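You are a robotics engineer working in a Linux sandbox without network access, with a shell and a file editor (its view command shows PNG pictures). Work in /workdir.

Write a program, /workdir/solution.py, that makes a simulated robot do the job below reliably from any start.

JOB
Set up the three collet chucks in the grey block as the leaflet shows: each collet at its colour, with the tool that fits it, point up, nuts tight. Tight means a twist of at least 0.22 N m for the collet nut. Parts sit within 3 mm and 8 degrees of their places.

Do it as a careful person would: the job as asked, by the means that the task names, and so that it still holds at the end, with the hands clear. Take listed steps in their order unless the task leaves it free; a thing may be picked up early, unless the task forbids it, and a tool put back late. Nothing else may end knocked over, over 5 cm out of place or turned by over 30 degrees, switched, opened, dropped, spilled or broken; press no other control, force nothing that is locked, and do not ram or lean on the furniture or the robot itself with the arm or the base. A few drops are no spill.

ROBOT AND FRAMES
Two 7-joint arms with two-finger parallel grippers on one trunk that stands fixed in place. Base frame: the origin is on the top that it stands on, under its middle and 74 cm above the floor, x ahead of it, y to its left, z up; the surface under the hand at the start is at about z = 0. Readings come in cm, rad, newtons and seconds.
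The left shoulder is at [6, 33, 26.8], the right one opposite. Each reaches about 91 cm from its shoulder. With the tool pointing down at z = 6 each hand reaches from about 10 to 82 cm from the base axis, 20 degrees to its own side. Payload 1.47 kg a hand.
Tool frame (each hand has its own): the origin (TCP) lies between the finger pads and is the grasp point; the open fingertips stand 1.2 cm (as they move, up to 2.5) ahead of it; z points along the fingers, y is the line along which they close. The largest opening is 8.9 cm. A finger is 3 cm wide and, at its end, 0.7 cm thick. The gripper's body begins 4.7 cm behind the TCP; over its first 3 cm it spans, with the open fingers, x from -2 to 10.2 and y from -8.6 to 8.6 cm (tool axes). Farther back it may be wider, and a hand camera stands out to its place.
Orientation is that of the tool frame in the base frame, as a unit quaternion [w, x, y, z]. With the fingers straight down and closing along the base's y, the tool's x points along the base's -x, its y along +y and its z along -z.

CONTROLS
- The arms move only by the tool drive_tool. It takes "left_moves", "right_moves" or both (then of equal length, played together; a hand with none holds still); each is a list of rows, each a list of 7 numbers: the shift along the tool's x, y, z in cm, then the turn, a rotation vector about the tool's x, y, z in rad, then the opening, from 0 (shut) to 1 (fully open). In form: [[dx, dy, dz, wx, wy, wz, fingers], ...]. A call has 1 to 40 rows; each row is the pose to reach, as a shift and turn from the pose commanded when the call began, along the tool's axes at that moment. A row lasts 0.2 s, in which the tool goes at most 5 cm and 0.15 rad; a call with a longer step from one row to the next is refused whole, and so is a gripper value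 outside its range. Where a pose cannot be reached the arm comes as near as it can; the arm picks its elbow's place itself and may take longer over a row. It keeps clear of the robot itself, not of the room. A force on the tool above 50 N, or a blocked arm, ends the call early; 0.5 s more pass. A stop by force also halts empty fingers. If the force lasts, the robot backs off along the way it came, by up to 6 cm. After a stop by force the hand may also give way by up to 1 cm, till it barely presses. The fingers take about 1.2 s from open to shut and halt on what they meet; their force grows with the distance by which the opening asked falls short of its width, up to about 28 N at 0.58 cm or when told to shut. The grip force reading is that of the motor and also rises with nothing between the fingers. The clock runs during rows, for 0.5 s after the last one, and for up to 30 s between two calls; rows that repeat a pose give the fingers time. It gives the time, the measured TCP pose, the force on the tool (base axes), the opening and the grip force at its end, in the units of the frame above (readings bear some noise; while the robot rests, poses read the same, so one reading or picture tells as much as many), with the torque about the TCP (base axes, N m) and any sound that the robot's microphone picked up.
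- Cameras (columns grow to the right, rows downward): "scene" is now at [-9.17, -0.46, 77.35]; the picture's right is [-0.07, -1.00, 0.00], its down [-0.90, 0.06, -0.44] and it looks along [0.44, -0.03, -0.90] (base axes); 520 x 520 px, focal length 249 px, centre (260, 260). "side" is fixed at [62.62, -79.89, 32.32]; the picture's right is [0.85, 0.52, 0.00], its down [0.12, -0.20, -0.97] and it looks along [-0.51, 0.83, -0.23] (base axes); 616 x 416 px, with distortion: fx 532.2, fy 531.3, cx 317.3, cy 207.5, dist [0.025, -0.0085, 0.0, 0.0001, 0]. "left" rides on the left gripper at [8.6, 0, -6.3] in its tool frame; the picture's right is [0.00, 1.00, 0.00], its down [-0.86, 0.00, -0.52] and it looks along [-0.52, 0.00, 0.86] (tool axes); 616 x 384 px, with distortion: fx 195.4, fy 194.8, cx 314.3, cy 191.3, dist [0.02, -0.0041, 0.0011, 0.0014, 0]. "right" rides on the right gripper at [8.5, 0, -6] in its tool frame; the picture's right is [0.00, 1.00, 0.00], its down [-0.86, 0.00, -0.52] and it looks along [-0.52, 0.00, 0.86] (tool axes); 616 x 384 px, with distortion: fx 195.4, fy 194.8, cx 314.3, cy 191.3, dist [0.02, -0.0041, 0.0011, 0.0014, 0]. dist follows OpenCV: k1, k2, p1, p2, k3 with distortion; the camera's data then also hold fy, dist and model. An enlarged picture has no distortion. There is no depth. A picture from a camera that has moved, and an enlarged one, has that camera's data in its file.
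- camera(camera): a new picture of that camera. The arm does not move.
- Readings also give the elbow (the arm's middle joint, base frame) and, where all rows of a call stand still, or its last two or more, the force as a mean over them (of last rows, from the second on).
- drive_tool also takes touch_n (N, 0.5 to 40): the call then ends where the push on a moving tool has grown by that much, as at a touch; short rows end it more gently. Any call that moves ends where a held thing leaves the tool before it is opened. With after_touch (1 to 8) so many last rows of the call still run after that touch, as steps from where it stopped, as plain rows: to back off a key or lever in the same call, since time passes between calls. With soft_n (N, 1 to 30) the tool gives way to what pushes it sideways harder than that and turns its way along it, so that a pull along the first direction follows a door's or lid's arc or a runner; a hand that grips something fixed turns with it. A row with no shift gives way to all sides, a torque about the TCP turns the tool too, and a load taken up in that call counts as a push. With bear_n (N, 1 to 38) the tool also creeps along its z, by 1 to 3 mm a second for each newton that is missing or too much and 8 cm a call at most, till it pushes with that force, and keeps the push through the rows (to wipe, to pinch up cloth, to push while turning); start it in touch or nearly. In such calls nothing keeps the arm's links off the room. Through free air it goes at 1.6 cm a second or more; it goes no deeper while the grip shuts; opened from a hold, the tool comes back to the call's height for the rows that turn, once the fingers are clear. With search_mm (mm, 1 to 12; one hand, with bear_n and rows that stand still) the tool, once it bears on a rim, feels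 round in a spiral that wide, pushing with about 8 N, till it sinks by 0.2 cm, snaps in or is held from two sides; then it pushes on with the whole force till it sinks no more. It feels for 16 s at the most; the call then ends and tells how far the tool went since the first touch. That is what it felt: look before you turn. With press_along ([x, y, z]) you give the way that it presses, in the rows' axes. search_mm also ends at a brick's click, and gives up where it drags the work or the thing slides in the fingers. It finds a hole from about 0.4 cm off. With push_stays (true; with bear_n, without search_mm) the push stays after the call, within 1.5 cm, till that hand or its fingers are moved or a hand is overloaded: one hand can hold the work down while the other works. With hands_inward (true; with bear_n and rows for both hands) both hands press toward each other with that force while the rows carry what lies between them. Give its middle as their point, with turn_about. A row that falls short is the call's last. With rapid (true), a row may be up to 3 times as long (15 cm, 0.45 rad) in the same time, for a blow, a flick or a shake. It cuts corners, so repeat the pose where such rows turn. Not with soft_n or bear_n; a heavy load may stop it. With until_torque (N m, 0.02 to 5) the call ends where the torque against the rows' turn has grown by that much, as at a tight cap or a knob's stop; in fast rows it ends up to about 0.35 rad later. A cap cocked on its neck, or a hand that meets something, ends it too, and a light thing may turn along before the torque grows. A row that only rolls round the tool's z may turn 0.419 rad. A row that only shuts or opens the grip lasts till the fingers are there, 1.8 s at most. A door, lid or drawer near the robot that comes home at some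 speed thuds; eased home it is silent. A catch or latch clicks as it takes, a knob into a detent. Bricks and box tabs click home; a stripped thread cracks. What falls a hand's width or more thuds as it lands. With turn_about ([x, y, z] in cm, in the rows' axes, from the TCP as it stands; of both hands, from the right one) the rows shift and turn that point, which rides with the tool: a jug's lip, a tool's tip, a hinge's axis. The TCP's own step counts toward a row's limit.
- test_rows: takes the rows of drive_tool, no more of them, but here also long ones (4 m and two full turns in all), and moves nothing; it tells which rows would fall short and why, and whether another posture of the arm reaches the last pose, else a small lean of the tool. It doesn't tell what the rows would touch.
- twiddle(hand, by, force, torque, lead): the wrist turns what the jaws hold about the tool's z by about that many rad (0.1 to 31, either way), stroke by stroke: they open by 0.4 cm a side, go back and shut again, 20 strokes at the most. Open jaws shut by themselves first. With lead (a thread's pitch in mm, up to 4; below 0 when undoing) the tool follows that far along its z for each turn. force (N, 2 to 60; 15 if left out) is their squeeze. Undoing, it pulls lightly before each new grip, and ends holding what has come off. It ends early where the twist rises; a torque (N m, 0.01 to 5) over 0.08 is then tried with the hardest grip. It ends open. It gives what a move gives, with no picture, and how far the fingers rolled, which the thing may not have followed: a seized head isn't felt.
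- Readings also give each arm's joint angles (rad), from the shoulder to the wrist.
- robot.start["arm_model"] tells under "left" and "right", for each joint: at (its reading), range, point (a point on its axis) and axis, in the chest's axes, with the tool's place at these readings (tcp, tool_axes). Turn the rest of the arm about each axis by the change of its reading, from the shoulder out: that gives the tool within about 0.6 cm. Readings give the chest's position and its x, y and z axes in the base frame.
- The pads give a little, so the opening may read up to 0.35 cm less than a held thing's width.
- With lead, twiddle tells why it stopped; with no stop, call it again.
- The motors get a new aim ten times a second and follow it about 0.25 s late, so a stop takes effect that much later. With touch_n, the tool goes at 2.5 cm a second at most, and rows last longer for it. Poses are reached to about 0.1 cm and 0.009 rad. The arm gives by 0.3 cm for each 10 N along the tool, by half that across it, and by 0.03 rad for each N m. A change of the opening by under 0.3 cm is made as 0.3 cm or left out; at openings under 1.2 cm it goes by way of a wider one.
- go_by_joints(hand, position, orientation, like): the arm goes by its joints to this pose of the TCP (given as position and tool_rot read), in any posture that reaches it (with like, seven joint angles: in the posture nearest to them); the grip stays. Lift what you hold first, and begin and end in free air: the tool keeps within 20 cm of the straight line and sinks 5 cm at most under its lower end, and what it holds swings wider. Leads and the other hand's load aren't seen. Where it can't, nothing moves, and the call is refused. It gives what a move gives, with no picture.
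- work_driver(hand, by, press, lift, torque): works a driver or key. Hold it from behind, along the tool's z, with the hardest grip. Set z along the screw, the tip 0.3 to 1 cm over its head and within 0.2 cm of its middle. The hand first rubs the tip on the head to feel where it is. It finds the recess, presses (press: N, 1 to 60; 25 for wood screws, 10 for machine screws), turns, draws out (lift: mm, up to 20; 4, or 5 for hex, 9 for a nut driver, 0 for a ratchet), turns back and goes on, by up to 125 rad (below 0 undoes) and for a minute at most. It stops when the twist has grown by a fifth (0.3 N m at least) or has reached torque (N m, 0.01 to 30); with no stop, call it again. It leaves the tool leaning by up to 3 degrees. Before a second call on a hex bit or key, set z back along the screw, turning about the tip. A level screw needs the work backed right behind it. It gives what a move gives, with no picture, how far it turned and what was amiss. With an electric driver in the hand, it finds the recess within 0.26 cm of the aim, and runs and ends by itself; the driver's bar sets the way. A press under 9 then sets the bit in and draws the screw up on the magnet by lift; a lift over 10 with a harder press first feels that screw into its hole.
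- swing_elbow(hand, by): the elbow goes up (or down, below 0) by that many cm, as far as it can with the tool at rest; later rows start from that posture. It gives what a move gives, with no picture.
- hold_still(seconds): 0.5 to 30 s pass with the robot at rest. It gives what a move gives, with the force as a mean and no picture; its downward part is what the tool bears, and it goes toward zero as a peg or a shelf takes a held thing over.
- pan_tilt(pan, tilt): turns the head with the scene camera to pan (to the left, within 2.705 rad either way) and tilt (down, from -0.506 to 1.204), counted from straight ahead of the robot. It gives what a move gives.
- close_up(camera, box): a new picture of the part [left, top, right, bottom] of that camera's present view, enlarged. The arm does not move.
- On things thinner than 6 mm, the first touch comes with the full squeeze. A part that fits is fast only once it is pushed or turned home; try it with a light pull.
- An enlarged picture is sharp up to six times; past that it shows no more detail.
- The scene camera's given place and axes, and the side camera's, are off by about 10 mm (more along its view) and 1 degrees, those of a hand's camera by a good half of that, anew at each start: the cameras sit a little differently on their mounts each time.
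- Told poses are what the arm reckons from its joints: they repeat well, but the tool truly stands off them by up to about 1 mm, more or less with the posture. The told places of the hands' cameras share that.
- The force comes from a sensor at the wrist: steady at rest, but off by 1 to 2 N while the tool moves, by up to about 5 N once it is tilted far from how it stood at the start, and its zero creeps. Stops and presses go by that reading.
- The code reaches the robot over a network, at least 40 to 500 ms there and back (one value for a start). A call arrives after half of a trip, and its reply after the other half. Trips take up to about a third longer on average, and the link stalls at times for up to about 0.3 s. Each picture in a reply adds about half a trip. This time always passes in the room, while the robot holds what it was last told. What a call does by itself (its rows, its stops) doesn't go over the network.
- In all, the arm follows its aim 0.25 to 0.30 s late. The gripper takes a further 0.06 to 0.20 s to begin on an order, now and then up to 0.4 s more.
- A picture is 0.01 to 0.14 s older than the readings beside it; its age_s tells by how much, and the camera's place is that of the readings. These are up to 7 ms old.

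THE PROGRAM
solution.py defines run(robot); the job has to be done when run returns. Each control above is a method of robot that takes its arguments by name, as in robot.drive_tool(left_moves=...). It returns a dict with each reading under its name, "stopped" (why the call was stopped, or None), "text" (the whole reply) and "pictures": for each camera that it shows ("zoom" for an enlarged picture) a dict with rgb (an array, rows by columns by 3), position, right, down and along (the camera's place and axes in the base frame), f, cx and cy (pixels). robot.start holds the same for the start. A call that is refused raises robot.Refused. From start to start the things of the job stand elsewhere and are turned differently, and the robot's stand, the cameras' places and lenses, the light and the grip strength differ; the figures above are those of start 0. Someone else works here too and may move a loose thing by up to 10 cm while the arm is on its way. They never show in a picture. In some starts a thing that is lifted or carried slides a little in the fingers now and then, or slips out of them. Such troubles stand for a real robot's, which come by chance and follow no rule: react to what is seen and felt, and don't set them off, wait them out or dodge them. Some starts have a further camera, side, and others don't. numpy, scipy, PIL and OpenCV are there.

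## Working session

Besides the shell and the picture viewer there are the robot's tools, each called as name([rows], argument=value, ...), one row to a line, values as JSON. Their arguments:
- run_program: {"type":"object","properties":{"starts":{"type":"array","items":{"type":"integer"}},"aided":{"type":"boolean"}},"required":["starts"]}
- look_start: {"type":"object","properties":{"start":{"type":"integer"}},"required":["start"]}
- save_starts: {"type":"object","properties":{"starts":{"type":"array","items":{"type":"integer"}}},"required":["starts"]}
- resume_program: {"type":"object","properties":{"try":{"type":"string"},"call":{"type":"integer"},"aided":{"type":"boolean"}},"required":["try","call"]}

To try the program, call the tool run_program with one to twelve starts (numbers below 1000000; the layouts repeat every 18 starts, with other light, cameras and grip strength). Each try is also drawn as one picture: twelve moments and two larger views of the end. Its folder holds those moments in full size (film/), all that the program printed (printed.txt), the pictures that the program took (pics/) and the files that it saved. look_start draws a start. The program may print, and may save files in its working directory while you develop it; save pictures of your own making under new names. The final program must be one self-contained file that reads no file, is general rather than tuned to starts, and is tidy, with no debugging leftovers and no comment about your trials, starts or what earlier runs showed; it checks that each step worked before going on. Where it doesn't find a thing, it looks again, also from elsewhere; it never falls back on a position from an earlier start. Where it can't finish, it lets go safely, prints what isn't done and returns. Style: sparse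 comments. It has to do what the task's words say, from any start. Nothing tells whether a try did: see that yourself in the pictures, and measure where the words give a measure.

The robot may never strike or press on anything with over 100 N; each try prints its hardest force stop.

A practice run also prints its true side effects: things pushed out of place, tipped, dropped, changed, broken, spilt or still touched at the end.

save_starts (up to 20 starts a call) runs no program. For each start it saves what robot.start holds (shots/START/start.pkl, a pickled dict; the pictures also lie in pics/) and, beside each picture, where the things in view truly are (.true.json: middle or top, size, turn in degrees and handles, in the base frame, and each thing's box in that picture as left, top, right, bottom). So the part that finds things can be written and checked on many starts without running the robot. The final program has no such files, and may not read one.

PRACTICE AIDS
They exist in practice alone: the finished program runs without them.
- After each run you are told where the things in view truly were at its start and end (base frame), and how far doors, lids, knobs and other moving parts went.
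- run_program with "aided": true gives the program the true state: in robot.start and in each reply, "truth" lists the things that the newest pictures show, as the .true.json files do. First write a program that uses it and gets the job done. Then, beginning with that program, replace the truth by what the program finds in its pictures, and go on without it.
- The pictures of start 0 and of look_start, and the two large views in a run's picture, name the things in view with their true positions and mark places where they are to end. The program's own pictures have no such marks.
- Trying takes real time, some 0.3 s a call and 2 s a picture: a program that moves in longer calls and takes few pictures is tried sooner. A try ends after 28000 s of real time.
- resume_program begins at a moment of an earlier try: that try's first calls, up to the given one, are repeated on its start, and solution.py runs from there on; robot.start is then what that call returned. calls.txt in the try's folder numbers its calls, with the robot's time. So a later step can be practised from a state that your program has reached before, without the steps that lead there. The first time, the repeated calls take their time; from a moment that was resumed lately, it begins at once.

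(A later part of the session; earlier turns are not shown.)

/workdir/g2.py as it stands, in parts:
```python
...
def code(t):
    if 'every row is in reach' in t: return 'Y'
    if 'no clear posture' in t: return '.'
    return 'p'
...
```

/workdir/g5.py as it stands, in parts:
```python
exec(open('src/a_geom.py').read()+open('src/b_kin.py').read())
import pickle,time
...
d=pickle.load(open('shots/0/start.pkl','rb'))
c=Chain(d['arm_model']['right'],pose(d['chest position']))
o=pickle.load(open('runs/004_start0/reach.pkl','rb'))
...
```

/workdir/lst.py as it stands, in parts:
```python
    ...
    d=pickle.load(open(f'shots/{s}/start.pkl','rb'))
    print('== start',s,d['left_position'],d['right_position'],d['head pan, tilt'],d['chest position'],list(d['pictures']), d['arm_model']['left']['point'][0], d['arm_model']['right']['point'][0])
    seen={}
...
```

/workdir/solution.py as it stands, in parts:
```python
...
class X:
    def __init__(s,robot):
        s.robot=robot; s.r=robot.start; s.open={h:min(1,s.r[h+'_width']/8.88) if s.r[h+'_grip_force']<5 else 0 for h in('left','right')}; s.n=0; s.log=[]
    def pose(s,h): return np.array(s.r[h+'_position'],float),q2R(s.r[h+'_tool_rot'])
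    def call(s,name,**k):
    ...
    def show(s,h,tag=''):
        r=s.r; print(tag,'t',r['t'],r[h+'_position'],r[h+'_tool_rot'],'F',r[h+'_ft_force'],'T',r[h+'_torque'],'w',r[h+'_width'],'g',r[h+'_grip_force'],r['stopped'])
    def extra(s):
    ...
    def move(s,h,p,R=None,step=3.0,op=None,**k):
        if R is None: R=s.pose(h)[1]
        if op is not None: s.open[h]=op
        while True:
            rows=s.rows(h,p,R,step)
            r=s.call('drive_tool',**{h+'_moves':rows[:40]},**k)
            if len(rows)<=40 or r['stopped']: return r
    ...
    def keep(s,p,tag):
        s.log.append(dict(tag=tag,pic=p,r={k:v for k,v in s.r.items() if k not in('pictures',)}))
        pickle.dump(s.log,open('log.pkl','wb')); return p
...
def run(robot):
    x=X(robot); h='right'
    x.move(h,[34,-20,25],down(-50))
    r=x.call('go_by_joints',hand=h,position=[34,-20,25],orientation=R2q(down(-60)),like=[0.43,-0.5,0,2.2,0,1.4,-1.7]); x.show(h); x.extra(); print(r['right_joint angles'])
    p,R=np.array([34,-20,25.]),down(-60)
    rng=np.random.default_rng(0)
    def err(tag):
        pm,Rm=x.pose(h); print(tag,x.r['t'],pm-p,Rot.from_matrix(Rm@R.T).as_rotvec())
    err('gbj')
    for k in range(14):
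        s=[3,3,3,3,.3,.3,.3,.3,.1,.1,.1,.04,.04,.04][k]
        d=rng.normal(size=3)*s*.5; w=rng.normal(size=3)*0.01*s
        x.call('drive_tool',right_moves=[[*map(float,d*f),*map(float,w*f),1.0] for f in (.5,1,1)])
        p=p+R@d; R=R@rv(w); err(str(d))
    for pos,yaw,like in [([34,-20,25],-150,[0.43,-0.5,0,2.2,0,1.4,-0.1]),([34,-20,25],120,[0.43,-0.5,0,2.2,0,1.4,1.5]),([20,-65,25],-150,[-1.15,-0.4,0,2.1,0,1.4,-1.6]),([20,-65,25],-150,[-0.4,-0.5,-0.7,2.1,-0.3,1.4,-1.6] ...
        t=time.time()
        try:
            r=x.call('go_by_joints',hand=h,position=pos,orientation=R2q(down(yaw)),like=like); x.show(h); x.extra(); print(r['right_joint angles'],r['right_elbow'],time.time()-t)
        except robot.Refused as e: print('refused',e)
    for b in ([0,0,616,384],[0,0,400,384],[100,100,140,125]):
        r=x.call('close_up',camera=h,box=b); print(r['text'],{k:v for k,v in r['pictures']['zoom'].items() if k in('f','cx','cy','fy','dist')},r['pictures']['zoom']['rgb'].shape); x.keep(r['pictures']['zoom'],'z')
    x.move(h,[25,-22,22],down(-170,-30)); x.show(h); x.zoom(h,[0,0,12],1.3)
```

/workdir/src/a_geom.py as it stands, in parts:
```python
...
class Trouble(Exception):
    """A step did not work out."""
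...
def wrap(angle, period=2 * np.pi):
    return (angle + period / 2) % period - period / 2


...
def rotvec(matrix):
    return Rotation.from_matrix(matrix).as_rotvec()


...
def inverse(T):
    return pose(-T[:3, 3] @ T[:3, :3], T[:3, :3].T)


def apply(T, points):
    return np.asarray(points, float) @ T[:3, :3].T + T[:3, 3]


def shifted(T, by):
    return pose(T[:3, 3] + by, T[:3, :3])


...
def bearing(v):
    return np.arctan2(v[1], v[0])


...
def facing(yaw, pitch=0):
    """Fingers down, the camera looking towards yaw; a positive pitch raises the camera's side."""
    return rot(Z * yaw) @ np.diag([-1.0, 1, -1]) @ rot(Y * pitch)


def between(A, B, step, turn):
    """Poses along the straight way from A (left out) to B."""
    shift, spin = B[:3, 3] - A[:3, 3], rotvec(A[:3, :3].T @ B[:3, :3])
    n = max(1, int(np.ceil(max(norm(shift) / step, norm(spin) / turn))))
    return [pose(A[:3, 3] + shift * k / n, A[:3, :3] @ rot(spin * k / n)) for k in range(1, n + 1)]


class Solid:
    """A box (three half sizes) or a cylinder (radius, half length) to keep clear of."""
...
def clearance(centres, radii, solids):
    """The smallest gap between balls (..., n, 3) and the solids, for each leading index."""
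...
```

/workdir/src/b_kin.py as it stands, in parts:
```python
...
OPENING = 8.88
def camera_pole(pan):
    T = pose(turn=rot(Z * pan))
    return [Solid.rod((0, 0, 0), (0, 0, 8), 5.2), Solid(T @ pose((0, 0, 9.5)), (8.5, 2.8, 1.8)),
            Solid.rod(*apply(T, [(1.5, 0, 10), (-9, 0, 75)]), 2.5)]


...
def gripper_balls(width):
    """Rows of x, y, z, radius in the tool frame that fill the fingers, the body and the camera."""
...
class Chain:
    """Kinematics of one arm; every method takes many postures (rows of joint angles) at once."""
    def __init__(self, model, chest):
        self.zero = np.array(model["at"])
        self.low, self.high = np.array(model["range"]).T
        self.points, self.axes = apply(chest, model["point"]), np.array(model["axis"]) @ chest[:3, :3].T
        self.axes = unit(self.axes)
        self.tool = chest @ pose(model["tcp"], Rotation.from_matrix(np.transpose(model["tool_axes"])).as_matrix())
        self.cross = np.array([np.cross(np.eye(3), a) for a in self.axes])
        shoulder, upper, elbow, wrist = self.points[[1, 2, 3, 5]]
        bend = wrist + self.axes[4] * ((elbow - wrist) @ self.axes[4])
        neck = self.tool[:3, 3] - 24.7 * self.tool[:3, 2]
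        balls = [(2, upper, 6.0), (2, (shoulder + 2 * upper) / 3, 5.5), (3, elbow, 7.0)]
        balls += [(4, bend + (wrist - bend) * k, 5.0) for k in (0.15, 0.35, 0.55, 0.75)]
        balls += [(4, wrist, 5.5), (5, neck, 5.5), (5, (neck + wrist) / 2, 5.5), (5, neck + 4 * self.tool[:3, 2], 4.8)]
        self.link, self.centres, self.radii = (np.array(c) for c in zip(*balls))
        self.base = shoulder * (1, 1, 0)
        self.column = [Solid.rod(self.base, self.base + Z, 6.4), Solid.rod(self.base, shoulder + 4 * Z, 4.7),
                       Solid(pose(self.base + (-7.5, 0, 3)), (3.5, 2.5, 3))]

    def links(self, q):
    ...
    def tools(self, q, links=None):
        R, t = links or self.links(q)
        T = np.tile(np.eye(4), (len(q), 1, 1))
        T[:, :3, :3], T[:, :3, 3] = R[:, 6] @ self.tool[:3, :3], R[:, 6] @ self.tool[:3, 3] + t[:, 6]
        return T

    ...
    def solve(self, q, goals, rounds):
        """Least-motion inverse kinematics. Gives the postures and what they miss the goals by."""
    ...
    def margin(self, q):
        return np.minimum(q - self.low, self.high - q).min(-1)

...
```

```bash
cd /workdir
python3 - <<'E'
s=open('src/b_kin.py').read()
s=s.replace('''        self.column = [Solid.rod(self.base, self.base + Z, 6.4), Solid.rod(self.base, shoulder + 4 * Z, 4.7),
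                       Solid(pose(self.base + (-7.5, 0, 3)), (3.5, 2.5, 3))]
''','''        self.column = [Solid.rod(self.base, self.base + top * Z, radius)
                       for top, radius in ((1, 6.35), (4, 5.9), (9, 5.3), (31, 4.7))]
        self.column.append(Solid(pose(self.base + (-7.5, 0, 3)), (3.5, 2.5, 3)))
''')
s=s.replace("balls = [(2, upper, 6.0), (2, (shoulder + 2 * upper) / 3, 5.5), (3, elbow, 7.0)]",
"balls = [(1, shoulder, 10.0), (2, upper, 6.0), (2, (shoulder + upper) / 2, 5.5), (3, elbow, 7.0)]")
open('src/b_kin.py','w').write(s)
E
cat > src/c_hand.py <<'E'


# ---------------------------------------------------------------- moving a hand

class Route:
    """Tool poses to follow, the cost of choosing them, and whatever the caller wants back."""

    def __init__(self, cost, *poses, tag=None):
        self.cost, self.poses, self.tag = cost, poses, tag

    def steps(self, n=4):
        out = [self.poses[0]]
        for A, B in zip(self.poses, self.poses[1:]):
            shift, spin = B[:3, 3] - A[:3, 3], rotvec(A[:3, :3].T @ B[:3, :3])
            out += [pose(A[:3, 3] + shift * k / n, A[:3, :3] @ rot(spin * k / n)) for k in range(1, n + 1)]
        return np.array(out)


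def place_balls(T, balls):
    return np.einsum("...ij,kj->...ki", T[..., :3, :3], balls[:, :3]) + T[..., None, :3, 3]


class Hand:
    def __init__(self, robot, name, shared):
        start = robot.start
        self.robot, self.name, self.shared = robot, name, shared
        self.chain = Chain(start["arm_model"][name], pose(start["chest position"], np.transpose(start["chest axes"])))
        self.pole = camera_pole(start["head pan, tilt"][0])
        self.other, self.load = None, np.zeros((0, 4))
        self.aim = self.T
        self.opening = 0.0 if start[name + "_grip_force"] > 10 else min(1.0, self.width / OPENING)
        seen = start["pictures"][name]
        self.told_mount = inverse(self.T) @ picture_pose(seen)
        self.mount, self.tint, self.block = self.told_mount, None, None

    @property
    def T(self):
        w, x, y, z = self.shared[self.name + "_tool_rot"]
        return pose(self.shared[self.name + "_position"], Rotation.from_quat([x, y, z, w]).as_matrix())

    q = property(lambda self: np.array(self.shared[self.name + "_joint angles"], float))
    width = property(lambda self: self.shared[self.name + "_width"])
    force = property(lambda self: np.array(self.shared[self.name + "_ft_force"], float))
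    torque = property(lambda self: np.array(self.shared[self.name + "_torque"], float))

    def call(self, control, **arguments):
        reply = getattr(self.robot, control)(**arguments)
        self.shared.update(reply)
        return reply

    def rows(self, poses):
        back = inverse(self.aim)
        return [[*map(float, D[:3, 3]), *map(float, rotvec(D[:3, :3])), float(self.opening)]
                for D in (back @ T for T in poses)]

    def drive(self, poses, **options):
        """Plays the poses as rows. Gives the reply of the last call."""
        while True:
            count = next((k for k, T in enumerate(poses[:40])
                          if k and norm(rotvec(self.aim[:3, :3].T @ T[:3, :3])) > 2.4), 40)
            part, poses = poses[:count], poses[count:]
            reply = self.call("drive_tool", **{self.name + "_moves": self.rows(part)}, **options)
            off = inverse(part[-1]) @ self.T
            self.arrived = not reply["stopped"] and norm(off[:3, 3]) < 0.6 and norm(rotvec(off[:3, :3])) < 0.05
            exact = self.arrived and norm(off[:3, 3]) < 0.15 and not {"bear_n", "soft_n"} & set(options)
            self.aim = part[-1] @ pose(0.2 * off[:3, 3], rot(0.2 * rotvec(off[:3, :3]))) if exact else self.T
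            if not poses or not self.arrived:
                return reply

    def move(self, *goals, step=3.0, turn=0.12, **options):
        """Goes straight from goal to goal and comes to rest."""
        poses = []
        for A, B in zip((self.aim,) + goals, goals):
            poses += between(A, B, step, turn)
        return self.drive(poses + [goals[-1]] * 2, **options)

    def set_gap(self, width, **options):
        self.opening = float(np.clip(width / OPENING, 0, 1))
        return self.drive([self.aim] * 3, **options)

    def rest(self, seconds=0.5):
        return self.call("hold_still", seconds=seconds)

    def test(self, poses):
        return self.robot.test_rows(**{self.name + "_moves": self.rows(poses)})["text"]

    def in_reach(self, poses):
        keep = np.unique(np.linspace(0, len(poses) - 1, min(len(poses), 20)).round().astype(int))
        return "every row is in reach" in self.test([poses[k] for k in keep])

    def body(self):
        """This arm as solids for the other one to keep clear of."""
        balls = gripper_balls(self.width)
        balls = np.vstack([balls[balls[:, 3] > 1.1], [0, 0, 0, max(3.0, self.width / 2 + 1.5)], self.load])
        centres = np.vstack([self.chain.balls(self.q[None])[0], apply(self.T, balls[:, :3])])
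        radii = np.concatenate([self.chain.radii, balls[:, 3]])
        return self.chain.column + [Solid(pose(c), (0, 0, 0), r + 1) for c, r in zip(centres, radii)]

    def hand_gap(self, T, solids, width, loaded=True):
        """Room to spare round the hand at poses T; the bulky parts ask for more than the fingertips."""
        balls = gripper_balls(width)
        balls[:, 3] += np.where(balls[:, 3] < 0.6, 0, np.where(balls[:, 3] < 1.5, 0.2, 0.5))
        balls = np.vstack([balls, self.load]) if loaded else balls
        centres = place_balls(T, balls)
        return np.minimum(clearance(centres, balls[:, 3], solids), (centres[..., 2] - balls[:, 3]).min(-1))

    def self_gap(self, T, width):
        balls = gripper_balls(width)
        return clearance(place_balls(T, balls), balls[:, 3], self.chain.column + self.pole + self.other.body())

    def arm_gap(self, q, solids):
        """Room to spare round the arm's links."""
        chain = self.chain
        centres, radii = chain.balls(q), chain.radii
        room = clearance(centres[:, 1:], radii[1:], solids + self.pole + self.other.body())
        room = np.minimum(room, (centres[..., 2] - radii).min(1))
        own = clearance(centres[:, 5:], radii[5:], chain.column)
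        balls = gripper_balls(OPENING)[-5:]
        hand = np.concatenate([place_balls(chain.tools(q), balls), centres[:, 7:]], 1)
        gaps = norm(hand[:, :, None] - centres[:, None, :3], axis=-1) - radii[:3]
        fold = (gaps - np.concatenate([balls[:, 3], radii[7:]])[:, None]).min((1, 2))
        return np.minimum(np.minimum(room, own), fold + 2) - 1.5

    def follow(self, q, paths):
        """The postures that the arm takes along paths (n, steps, 4, 4), and which paths it keeps to."""
        postures, kept = [], np.ones(len(q), bool)
        for k in range(paths.shape[1]):
            after, miss = self.chain.solve(q, paths[:, k], 3)
            kept &= (miss < 0.4) & (np.abs(after - q).max(1) < 0.7) & (self.chain.margin(after) > min(0.06, self.chain.margin(self.q) - 0.02))
            q = after
            postures.append(q)
        return np.stack(postures, 1), kept

    def posture_cost(self, Q, solids):
        """Cost of postures (n, steps, 7) near the work; infinite where the arm has no room."""
        gap = self.arm_gap(Q.reshape(-1, 7), solids).reshape(Q.shape[:2]).min(1)
        elbow = self.chain.balls(Q[:, -1])[:, 3, 2]
        return (np.where(gap > 0, 0.2 * np.maximum(0, 4 - gap), np.inf) + 0.02 * np.maximum(0, 50 - elbow)
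                + 4 * np.maximum(0, 0.5 - self.chain.margin(Q).min(1))
                + 2 * np.maximum(0, 0.5 - np.abs(Q[..., 5]).min(1)) + 0.8 * (Q[:, -1, 5] < 0))

    def arc(self, B, height, long_way):
        """Up, round the arm's base at that height, and down to B."""
        A, base = self.aim, self.chain.base
        a, b = A[:3, 3] - base, B[:3, 3] - base
        spin = wrap(bearing(B[:3, 1]) - bearing(A[:3, 1]))
        spin -= long_way * 2 * np.pi * np.sign(spin)
        lean = rotvec(A[:3, :3].T @ rot(-spin * Z) @ B[:3, :3])
        s = np.linspace(0, 1, 25)[1:, None]
        azimuth = bearing(a) + s * (bearing(b) - bearing(a))
        radius = np.hypot(*a[:2]) * (1 - s) + np.hypot(*b[:2]) * s
        radius += np.maximum(0, 27 - radius) * np.sin(np.pi * s) * min(1, norm(a - b) / 25)
        za, zb = max(a[2], height), max(b[2], height)
        middle = np.tile(np.eye(4), (len(s), 1, 1))
        middle[:, :3, :3] = rot(s * spin * Z) @ A[:3, :3] @ rot(s * lean)
        middle[:, :3, 3] = base + np.hstack([radius * np.cos(azimuth), radius * np.sin(azimuth), za + s * (zb - za)])
        return np.array([shifted(A, Z * (za - a[2]) * k / 4) for k in range(1, 5)] + list(middle)
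                        + [shifted(B, Z * (zb - b[2]) * k / 4) for k in range(3, -1, -1)])

    def straight_plans(self, routes, solids, near):
        """Ways to the routes that keep the arm's present posture."""
        here = self.hand_gap(self.aim, solids, self.width)
        tried = []
        for route, long_way in itertools.product(routes, (0, 1)):
            end = self.hand_gap(route.poses[0], solids, self.width)
            low = min(self.aim[2, 3], route.poses[0][2, 3])
            for height in low + np.array([0, 3, 6, 10, 15, 22, 30]):
                path = self.arc(route.poses[0], height, long_way)
                gap = self.hand_gap(path, solids, self.width)
                if gap.min() > min(1.5, here, end) - 0.1 and gap[8:24].min() > min(1.5, 0.3 * norm(path[-1] - self.aim)):
                    tried.append((route, path, 0.01 * (height - low)))
                    break
        if not tried:
            return []
        paths = np.array([np.concatenate([path, route.steps()]) for route, path, _ in tried])
        Q, kept = self.follow(np.tile(self.q, (len(tried), 1)), paths)
        plans = []
        for k in np.flatnonzero(kept):
            route, path, cost = tried[k]
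            transit = Q[k, :len(path)]
            if self.arm_gap(transit, solids).min() > min(0, self.arm_gap(self.q[None], solids)[0] - 0.3):
                cost += route.cost + self.posture_cost(Q[k, None, len(path):], near)[0]
                plans.append((cost + 0.1 * np.abs(np.diff(transit, axis=0)).sum(), route, path))
        return plans

    def joint_plans(self, routes, near):
        """Postures from which the routes can be followed."""
        seeds = [np.vstack([self.q, self.chain.seeds(route.poses[-1])]) for route in routes]
        which = np.repeat(np.arange(len(routes)), len(seeds[0]))
        paths = np.array([route.steps()[::-1] for route in routes])[which]
        q, miss = self.chain.solve(np.vstack(seeds), paths[:, 0], 30)
        good = np.flatnonzero((miss < 0.1) & (self.chain.margin(q) > 0.06))
        if not len(good):
            return []
        Q, kept = self.follow(q[good], paths[good])
        cost = self.posture_cost(Q[:, ::-1], near) + 0.1 * np.abs(Q[:, -1] - self.q).sum(1) + np.where(kept, 0, np.inf)
        plans = []
        for k, route in enumerate(routes):
            mine = np.flatnonzero(which[good] == k)
            plans += [(route.cost + cost[j], route, Q[j, -1]) for j in mine[np.argsort(cost[mine])][:2]]
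        return plans

    def joint_way(self, goal, solids):
        """Postures that lead from here to the goal posture through free air."""
        def gap(q):
            T = self.chain.tools(q)
            return np.minimum(np.minimum(self.hand_gap(T, solids, self.width) - 1.5, self.self_gap(T, self.width) - 2.2),
                              self.arm_gap(q, solids))

        def free(a, b):
            way = np.linspace(a, b, 3 + int(np.abs(b - a).max() / 0.07))
            moved = [np.abs(way - end).max(1) for end in (start, goal)]
            leeway = [min(0, g) - 0.3 + 4 * m for g, m in zip(ends, moved)]
            return (gap(way) > np.minimum(0.5, np.minimum(*leeway))).all()

        start = self.q
        ends = gap(np.array([start, goal]))
        if free(start, goal):
            return [goal]
        rng = np.random.default_rng(0)
        both = np.array([start, goal])
        for rise in (6, 14, 24):
            raised = np.array([shifted(T, Z * rise) for T in self.chain.tools(both)])
            a, b = self.chain.solve(both, raised, 15)[0]
            if free(a, b) and free(start, a) and free(b, goal):
                return [a, b, goal]
        for spread in (0.3, 0.6, 1.0, 1.4):
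            vias = start + rng.uniform(0.2, 0.8, (80, 1)) * (goal - start) + rng.normal(0, spread, (80, 7))
            vias = vias[self.chain.margin(vias) > 0.15]
            vias = vias[gap(vias) > 2] if len(vias) else vias
            for via in sorted(vias, key=lambda v: norm(v - start) + norm(v - goal))[:15]:
                if free(start, via) and free(via, goal):
                    return [via, goal]
        return None

    def go_by_joints(self, goal, T, solids):
        way = self.joint_way(goal, solids)
        if way is None:
            return False
        postures = []
        for a, b in zip([self.q] + way, way):
            postures += list(np.linspace(a, b, 2 + int(np.abs(b - a)[:6].max() / 1.1))[1:])
        for q, target in zip(postures, list(self.chain.tools(np.array(postures)))[:-1] + [T]):
            x, y, z, w = Rotation.from_matrix(target[:3, :3]).as_quat()
            try:
                reply = self.call("go_by_joints", hand=self.name, position=target[:3, 3].tolist(),
                                  orientation=[float(v) for v in (w, x, y, z)], like=q.tolist())
            except self.robot.Refused:
                return False
            if reply["stopped"] or norm(self.T[:3, 3] - target[:3, 3]) > 0.5:
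                self.aim = self.T
                raise Trouble(f"the {self.name} arm was stopped on its way: {reply['stopped']}")
            self.aim = target
        self.rest()
        return True

    def screen(self, routes, near, width):
        """The routes on which the hand itself has room, cheapest first."""
        if not routes:
            return []
        steps = np.array([route.steps(2) for route in routes])
        room = self.hand_gap(steps, near, width, loaded=False).min(1)
        own = self.self_gap(steps, width).min(1)
        out = [Route(route.cost + 1.5 * max(0, 0.8 - r) + 1.5 * max(0, 3.2 - o), *route.poses, tag=route.tag)
               for route, r, o in zip(routes, room, own) if r > 0.08 and o > 1.6]
        return sorted(out, key=lambda route: route.cost)

    def go(self, routes, solids, near=None, width=None, batches=8):
        """Moves to the first pose of the best route that can be followed, and gives that route (or None).

        solids are avoided on the way there, near (by default the same) along the route itself."""
        near = solids if near is None else near
        routes = self.screen(routes, near, self.width if width is None else width)
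        for first in range(0, min(len(routes), 16 * batches), 16):
            batch = routes[first:first + 16]
            refused = []
            for _ in range(3):
                origin = self.q
                batch = [route for route in batch if route not in refused]
                if not batch:
                    break
                plans = self.straight_plans(batch if len(self.load) else batch[:6], solids, near)
                if not (len(self.load) and any(cost < 10 for cost, _, _ in plans)):
                    plans += [(cost + 0.3, route, q) for cost, route, q in self.joint_plans(batch, near)]
                for cost, route, way in sorted(plans, key=lambda plan: plan[0]):
                    if not np.isfinite(cost) or route in refused:
                        continue
                    if way.ndim > 1:
                        if not self.in_reach(list(way) + list(route.poses)):
                            continue
                        reply = self.drive(thinned(self.aim, way))
                        if reply["stopped"]:
                            raise Trouble(f"the {self.name} hand was stopped on its way: {reply['stopped']}")
                        if self.arrived:
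                            return route
                    elif len(route.poses) > 1 and "no clear posture" in self.test(route.poses[-1:]):
                        refused.append(route)
                    elif self.go_by_joints(way, route.poses[0], solids):
                        if len(route.poses) == 1 or self.in_reach(route.poses[1:]):
                            return route
                        refused.append(route)
                    if np.abs(self.q - origin).max() > 0.02:
                        break
                else:
                    break
        return None


def thinned(start, path, step=3.5, turn=0.13):
    """Rows of an even pace along a finely drawn path, ending at rest."""
    fine = [T for A, B in zip([start] + list(path), path) for T in between(A, B, step / 4, turn / 4)]
    rows, last = [], start
    for T, following in zip(fine, fine[1:]):
        off = inverse(last) @ following
        ease = min(1.0, 0.4 + 0.3 * len(rows))
        if norm(off[:3, 3]) > ease * step or norm(rotvec(off[:3, :3])) > ease * turn:
            rows.append(T)
            last = T
    return rows + [path[-1]] * 3
E
cat > src/d_see.py <<'E'


# ---------------------------------------------------------------- pictures

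def picture_pose(picture):
    axes = np.transpose([picture["right"], picture["down"], picture["along"]])
    return pose(picture["position"], Rotation.from_matrix(axes).as_matrix())


class View:
    """An undistorted picture and the camera's pose T (x to the right, y down, z along the view)."""

    def __init__(self, picture, T, tool=None, width=None):
        self.rgb = np.asarray(picture["rgb"], np.float32)
        self.f, self.centre = picture["f"], np.array([picture["cx"], picture["cy"]]) - 0.5
        self.size = np.array(self.rgb.shape[1::-1])
        self.T, self.tool, self.width = T, tool, width

    def pixels(self, seen):
        return self.centre + self.f * seen[..., :2] / np.maximum(seen[..., 2:], 0.5)

    def project(self, points):
        return self.pixels(apply(inverse(self.T), points))

    def rays(self, uv):
        uv = (np.asarray(uv, float) - self.centre) / self.f
        return np.concatenate([uv, np.ones_like(uv[..., :1])], -1) @ self.T[:3, :3].T

    def at_height(self, uv, z):
        rays = self.rays(uv)
        return self.T[:3, 3] + rays * (z - self.T[2, 3]) / np.minimum(rays[..., 2:], -0.02)

    def scale(self, point):
        """Pixels for each cm at that point."""
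        return self.f / max(0.5, apply(inverse(self.T), point)[2])

    def inside(self, uv, border=0):
        return ((uv >= border) & (uv <= self.size - 1 - border)).all(-1)


def zoom_box(picture, seen, half_angle):
    """The part of a camera's full picture round the direction seen (camera axes)."""
    size = np.array(picture["rgb"].shape[1::-1])
    off = seen[:2] / max(seen[2], 0.5)
    centre = np.array([picture["cx"], picture["cy"]]) + picture["f"] * off
    half = np.clip(picture["f"] * half_angle * (1 + off @ off), size[1] / 12, size[1] / 2) * size / size[1]
    centre = np.clip(centre, half, size - half)
    return [int(round(v)) for v in (*(centre - half), *(centre + half))]


def hand_view(hand, point=None, radius=100.0):
    """A picture from the hand's camera, enlarged to that radius round the point."""
    seen = Z * 20 if point is None else apply(inverse(hand.T @ hand.mount), point)
    box = zoom_box(hand.robot.start["pictures"][hand.name], seen, radius / norm(seen))
    picture = hand.robot.close_up(camera=hand.name, box=box)["pictures"]["zoom"]
    return View(picture, hand.T @ hand.mount, hand.T, hand.width)


def scene_view(robot, point=None, radius=1000.0):
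    full = robot.start["pictures"]["scene"]
    seen = Z * 80 if point is None else apply(inverse(picture_pose(full)), point)
    picture = robot.close_up(camera="scene", box=zoom_box(full, seen, radius / norm(seen)))["pictures"]["zoom"]
    return View(picture, picture_pose(picture))


def look_routes(hand, point, distance, solids, slant=0, yaws=range(0, 360, 30)):
    """Poses from which the hand's camera sees the point, best at that slant (degrees) from the vertical."""
    routes = []
    for yaw, (pitch, off), stretch in itertools.product(
            yaws, ((15, 15), (30, 30), (0, 12), (0, 30), (30, 12), (45, 25), (45, 10), (-15, 30)), (1, 1.35, 1.8)):
        R = facing(rad(yaw), rad(pitch))
        eye = point - stretch * distance * R @ (-np.sin(rad(off)), 0, np.cos(rad(off)))
        cost = abs(abs(off - pitch) - slant) / 15 + abs(pitch) / 90 + 2.5 * (stretch - 1)
        routes.append(Route(cost, pose(eye - R @ hand.mount[:3, 3], R), tag=eye))
    sights = np.array([np.linspace(route.tag, point, 12)[:-2] for route in routes])
    open_sight = clearance(sights, 0.8, solids + hand.chain.column + hand.other.body() + hand.pole) > 0
    roomy = hand.hand_gap(np.array([route.poses[0] for route in routes]), solids, hand.width) > 2
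    return [route for route, ok in zip(routes, open_sight & roomy) if ok]
E
cat > dev.py <<'E'


import pickle, time
np.set_printoptions(precision=3,suppress=True,linewidth=170)
LOG=[]
def keep(tag,view,**k):
    import io
    ok,buf=cv2.imencode('.png',view.rgb.astype('u1'))
    with open('log.pkl','ab') as f: pickle.dump(dict(tag=tag,png=buf,f=view.f,centre=view.centre,T=view.T,tool=view.tool,width=view.width,**k),f)
    return view
def make_hands(robot):
    shared=dict(robot.start); L,R=Hand(robot,'left',shared),Hand(robot,'right',shared); L.other,R.other=R,L
    return L,R
E
cat > t1.py <<'E'
def run(robot):
    t0=time.time()
    L,R=make_hands(robot)
    n=0
    unknown=[Solid(pose((35,0,6)),(45,90,6)),Solid(pose((68,0,13)),(22,90,14))]
    for h in sorted((L,R),key=lambda h:-abs(h.T[1,3])):
        s=1 if h is L else -1
        r=h.go([Route(0,pose((8,s*68,32),facing(rad(s*90+a)))) for a in(-90,90)],unknown); print(h.name,h.q,time.time()-t0)
    sv=keep('scene',scene_view(robot))
    for p in ((25,25,0),(25,-10,0),(25,-45,0),(55,-10,10)): keep('tile',scene_view(robot,np.array(p,float),30))
    truth=robot.camera(camera='scene')['truth']
    seen={}
    for t in list(robot.start['truth'])+list(truth): seen[(t['name'],tuple(t['centre']))]=t
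    truth=list(seen.values()); solids=[]
    for t in truth:
        c=np.array(t['centre']); T=pose(c,rot(Z*rad(t['yaw'])))
        if 'leaflet' in t['name']:
            if abs(c[2]-13.3)<1 and not any(isinstance(s,tuple) for s in solids): solids.append(Solid(T@pose((0,1,-1),rot(X*rad(54))),(21,16.5,1.5))); leaf=c
        elif t['tilt']>20: solids.append(Solid(pose(c),(5,2.4)))
        else: solids.append(Solid(T,np.array(t['size'])/2))
    def blobs(m):
        n,l,st,ce=cv2.connectedComponentsWithStats(m.astype('u1')); return [(sv.at_height(ce[k],5.36),st[k,4]) for k in range(1,n) if st[k,4]>8]
    im=sv.rgb/np.median(sv.rgb[220:300,150:370].reshape(-1,3),0)
    bs=blobs(im[...,2]>1.5*np.maximum(im[...,0],im[...,1])); rs=blobs(im[...,0]>1.9*np.maximum(im[...,2],im[...,1]))
    b=min(((abs(norm(b-r)-7.5)-.01*(n+m),b) for b,n in bs for r,m in rs if 15<b[0]<36),key=lambda x:x[0])[1]
    B=b+(3.3,0,0); print('block',B); solids.append(Solid(pose(B*(1,1,.5)),(3.9,13.5,3.3)))
    for h in (R,L):
        s=1 if h is L else -1
        for yaw,pitch,off,dist in ((-s*90,0,28,21),(0,25,20,20),(s*90,0,28,21)):
            routes=[]
            for dy in (0,-15,15,-30,30):
                Rm=facing(rad(yaw+dy),rad(pitch)); eye=B+(1,0,0)-dist*Rm@(-np.sin(rad(off)),0,np.cos(rad(off)))
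                routes.append(Route(abs(dy)/30,pose(eye-Rm@h.mount[:3,3],Rm)))
            r=h.go(routes,solids); print('cal',h.name,r is not None,h.q,round(time.time()-t0))
            keep('cal '+h.name,hand_view(h,apply(h.T,(0,0,6)),10.5),block=B,truth=truth)
        for P in ([(28,-28,0),(28,-52,0)] if h is R else [(32,15,0)]):
            r=h.go(look_routes(h,np.array(P,float),42,solids,0),solids); keep('survey '+h.name,hand_view(h,np.array(P,float),26))
        for t in truth:
            if ('chuck'==t['name'][-5:] or 'carrier' in t['name'])!=(h is L) or any(k in t['name'] for k in('leaflet','gold','silver','tap')): continue
            P=np.array(t['centre']); big='block' in t['name']
            r=h.go(look_routes(h,P,26 if big else 20,[s for s in solids if norm(s.T[:3,3]-P)>(6 if big and h is R else .1)],25 if t['name']=='drill block' else 0),solids); print('look',t['name'],P,r is not None and round(r.cost,2),h.q,round(time.time()-t0))
            if r: keep('look '+h.name,hand_view(h,P,9 if big else 6 if h is L else 4),thing=t)
        h.go([Route(0,pose((8,s*68,32),facing(rad(s*90+a)))) for a in(-90,90)],solids)
E
cat src/*.py dev.py t1.py > solution.py; python3 -c "import solution"
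```

```text
(no output)
```

run_program(starts=[0], aided=true)

```text
start 0: the program ran to its end; ended at 143 s after 86 calls; force stops 0; side effects: none; picture: runs/008_start0/film.png
truly, at the start (base frame, cm): collet chuck middle [14.3, 20.5, 4.8], turned -136.0 degrees; red collet middle [25.8, -27.0, 1.7], turned 135.0 degrees; gold drill middle [45.8, -33.1, 4.9], turned -95.0 degrees; collet chuck middle [22.0, 19.7, 4.8], turned 158.0 degrees; blue collet middle [19.3, -36.3, 1.7], turned 56.0 degrees; silver reamer middle [45.4, -37.9, 4.9], turned -95.0 degrees; collet chuck middle [20.7, 10.9, 2.2], turned 33.0 degrees; yellow collet middle [7.5, -14.3, 1.7], turned 96.0 degrees; black tap middle [46.2, -28.4, 4.9], turned -95.0 degrees; collet nut middle [17.9, -19.4, 1.0], turned 176.0 degrees; collet nut middle [37.6, -26.4, 1.0], turned 49.0 degrees; collet nut middle [28.3, -34.3, 1.0], turned -47.0 degrees; collet chuck leaflet middle [53.6, 1.2, 13.3], turned -106.0 degrees; chuck carrier block middle [30.5, 24.0, 2.7], turned -90.0 degrees; drill block middle [45.8, -33.1, 1.5], turned -95.0 degrees
truly, at the end (base frame, cm): collet chuck middle [14.3, 20.5, 4.8], turned -136.0 degrees; red collet middle [25.8, -27.0, 1.7], turned 135.0 degrees; gold drill middle [45.8, -33.1, 4.9], turned -95.0 degrees; collet chuck middle [22.0, 19.7, 4.8], turned 158.0 degrees; blue collet middle [19.3, -36.3, 1.7], turned 56.0 degrees; silver reamer middle [45.4, -37.9, 4.9], turned -95.0 degrees; collet chuck middle [20.7, 10.9, 2.2], turned 33.0 degrees; yellow collet middle [7.5, -14.3, 1.7], turned 96.0 degrees; black tap middle [46.2, -28.4, 4.9], turned -95.0 degrees; collet nut middle [17.9, -19.4, 1.0], turned 176.0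 degrees; collet nut middle [37.6, -26.4, 1.0], turned 49.0 degrees; collet nut middle [28.3, -34.3, 1.0], turned -47.0 degrees
left [-0.541 -0.635 -0.716  2.175 -0.401  1.482 -1.121] 3.911802053451538
right [-1.487 -0.436 -0.017  2.197 -0.009  1.382 -1.504] 9.058822393417358
block [26.448 -7.093  5.36 ]
cal right True [ 0.792 -0.443  0.061  2.613  0.03   0.972  2.4  ] 17
cal right True [-0.028  0.093  0.642  2.135  0.201  1.297 -2.608] 22
cal right True [-0.152 -0.641  0.963  2.512  0.583  1.105 -1.15 ] 25
look red collet [ 25.8 -27.    1.7] 0.17 [ 1.279 -0.675 -1.044  2.602 -0.492  1.239 -2.482] 34
look blue collet [ 19.3 -36.3   1.7] 0.17 [ 0.843 -0.998 -0.922  2.784 -0.653  1.463 -2.63 ] 36
look yellow collet [  7.5 -14.3   1.7] 0.33 [ 1.911 -0.517 -0.859  2.716 -0.066  1.206 -2.421] 39
look collet nut [ 17.9 -19.4   1. ] 0.17 [ 1.614 -0.656 -0.878  2.705 -0.422  1.194 -2.538] 41
look collet nut [ 37.6 -26.4   1. ] 0.17 [ 1.621 -0.417 -1.543  2.309 -0.291  1.089 -2.323] 44
look collet nut [ 28.3 -34.3   1. ] 0.17 [ 0.904 -0.606 -1.089  2.583 -0.443  1.166 -2.416] 46
look drill block [ 45.8 -33.1   1.5] 0.33 [ 0.981 -0.482 -0.862  2.484 -0.422  1.028 -2.211] 48
cal left True [ 0.26  -0.03   0.799  2.227  0.028  0.935  2.613] 57
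cal left True [ 0.227  0.45   0.686  1.775  0.061  1.29  -2.267] 63
cal left True [ 0.405  0.059  0.698  2.149 -0.049  0.948 -0.44 ] 66
look collet chuck [14.3 20.5  4.8] 0.17 [ 0.661 -0.766 -0.119  2.836  0.066  1.288 -2.578] 72
look collet chuck [22.  19.7  4.8] 0.17 [ 0.478 -0.614 -0.211  2.752  0.082  1.171 -2.339] 74
look collet chuck [20.7 10.9  2.2] 0.17 [ 0.764 -0.262 -0.073  2.567  0.173  1.047 -2.553] 76
look chuck carrier block [30.5 24.   2.7] 0.17 [ 0.447 -0.377 -0.34   2.447  0.04   1.255 -2.494] 79
```

```bash
cd /workdir && ls -la . src runs && wc -l src/*.py *.py
```

```text
.:
total 116
drwxr-xr-x  8 agent agent  4096 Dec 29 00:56 .
drwxr-xr-x 22 root  root   4096 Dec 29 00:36 ..
-rw-r--r--  1 agent agent   490 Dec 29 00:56 dev.py
-rw-r--r--  1 agent agent   760 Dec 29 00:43 g1.py
-rw-r--r--  1 agent agent   500 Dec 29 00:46 g2.py
-rw-r--r--  1 agent agent  3415 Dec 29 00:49 g3.py
-rw-r--r--  1 agent agent  1737 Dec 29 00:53 g4.py
-rw-r--r--  1 agent agent  1306 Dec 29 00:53 g5.py
-rw-r--r--  1 agent agent  1057 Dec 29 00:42 logmont.py
-rw-r--r--  1 agent agent   689 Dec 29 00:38 lst.py
-rw-r--r--  1 agent agent   667 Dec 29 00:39 mont.py
drwxr-xr-x  2 agent agent  4096 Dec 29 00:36 pics
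drwxr-xr-x  9 agent agent  4096 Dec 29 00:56 runs
drwxr-xr-x 20 agent agent  4096 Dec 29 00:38 shots
-rw-r--r--  1 agent agent 33113 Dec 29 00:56 solution.py
drwxr-xr-x  2 agent agent  4096 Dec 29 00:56 src
drwxr-xr-x  3 agent agent  4096 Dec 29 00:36 start0
-rw-r--r--  1 agent agent  3098 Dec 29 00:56 t1.py
drwxr-xr-x  2 agent agent  4096 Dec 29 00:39 v
-rw-r--r--  1 agent agent  2822 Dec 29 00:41 x_base.py

runs:
total 36
drwxr-xr-x 9 agent agent 4096 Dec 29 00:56 .
drwxr-xr-x 8 agent agent 4096 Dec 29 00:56 ..
drwxr-xr-x 4 agent agent 4096 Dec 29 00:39 002_start0
drwxr-xr-x 4 agent agent 4096 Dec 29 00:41 003_start0
drwxr-xr-x 4 agent agent 4096 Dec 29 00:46 004_start0
drwxr-xr-x 4 agent agent 4096 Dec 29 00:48 005_start0
drwxr-xr-x 4 agent agent 4096 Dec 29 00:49 006_start0
drwxr-xr-x 4 agent agent 4096 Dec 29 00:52 007_start0
drwxr-xr-x 4 agent agent 4096 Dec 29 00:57 008_start0

src:
total 44
drwxr-xr-x 2 agent agent  4096 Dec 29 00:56 .
drwxr-xr-x 8 agent agent  4096 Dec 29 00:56 ..
-rw-r--r-- 1 agent agent  3621 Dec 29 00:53 a_geom.py
-rw-r--r-- 1 agent agent  5417 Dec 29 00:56 b_kin.py
-rw-r--r-- 1 agent agent 16658 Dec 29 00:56 c_hand.py
-rw-r--r-- 1 agent agent  3829 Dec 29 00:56 d_see.py
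  121 src/a_geom.py
  102 src/b_kin.py
  319 src/c_hand.py
   78 src/d_see.py
   13 dev.py
   17 g1.py
   11 g2.py
   67 g3.py
   30 g4.py
   20 g5.py
   17 logmont.py
   10 lst.py
   14 mont.py
  676 solution.py
   43 t1.py
   50 x_base.py
 1588 total
```

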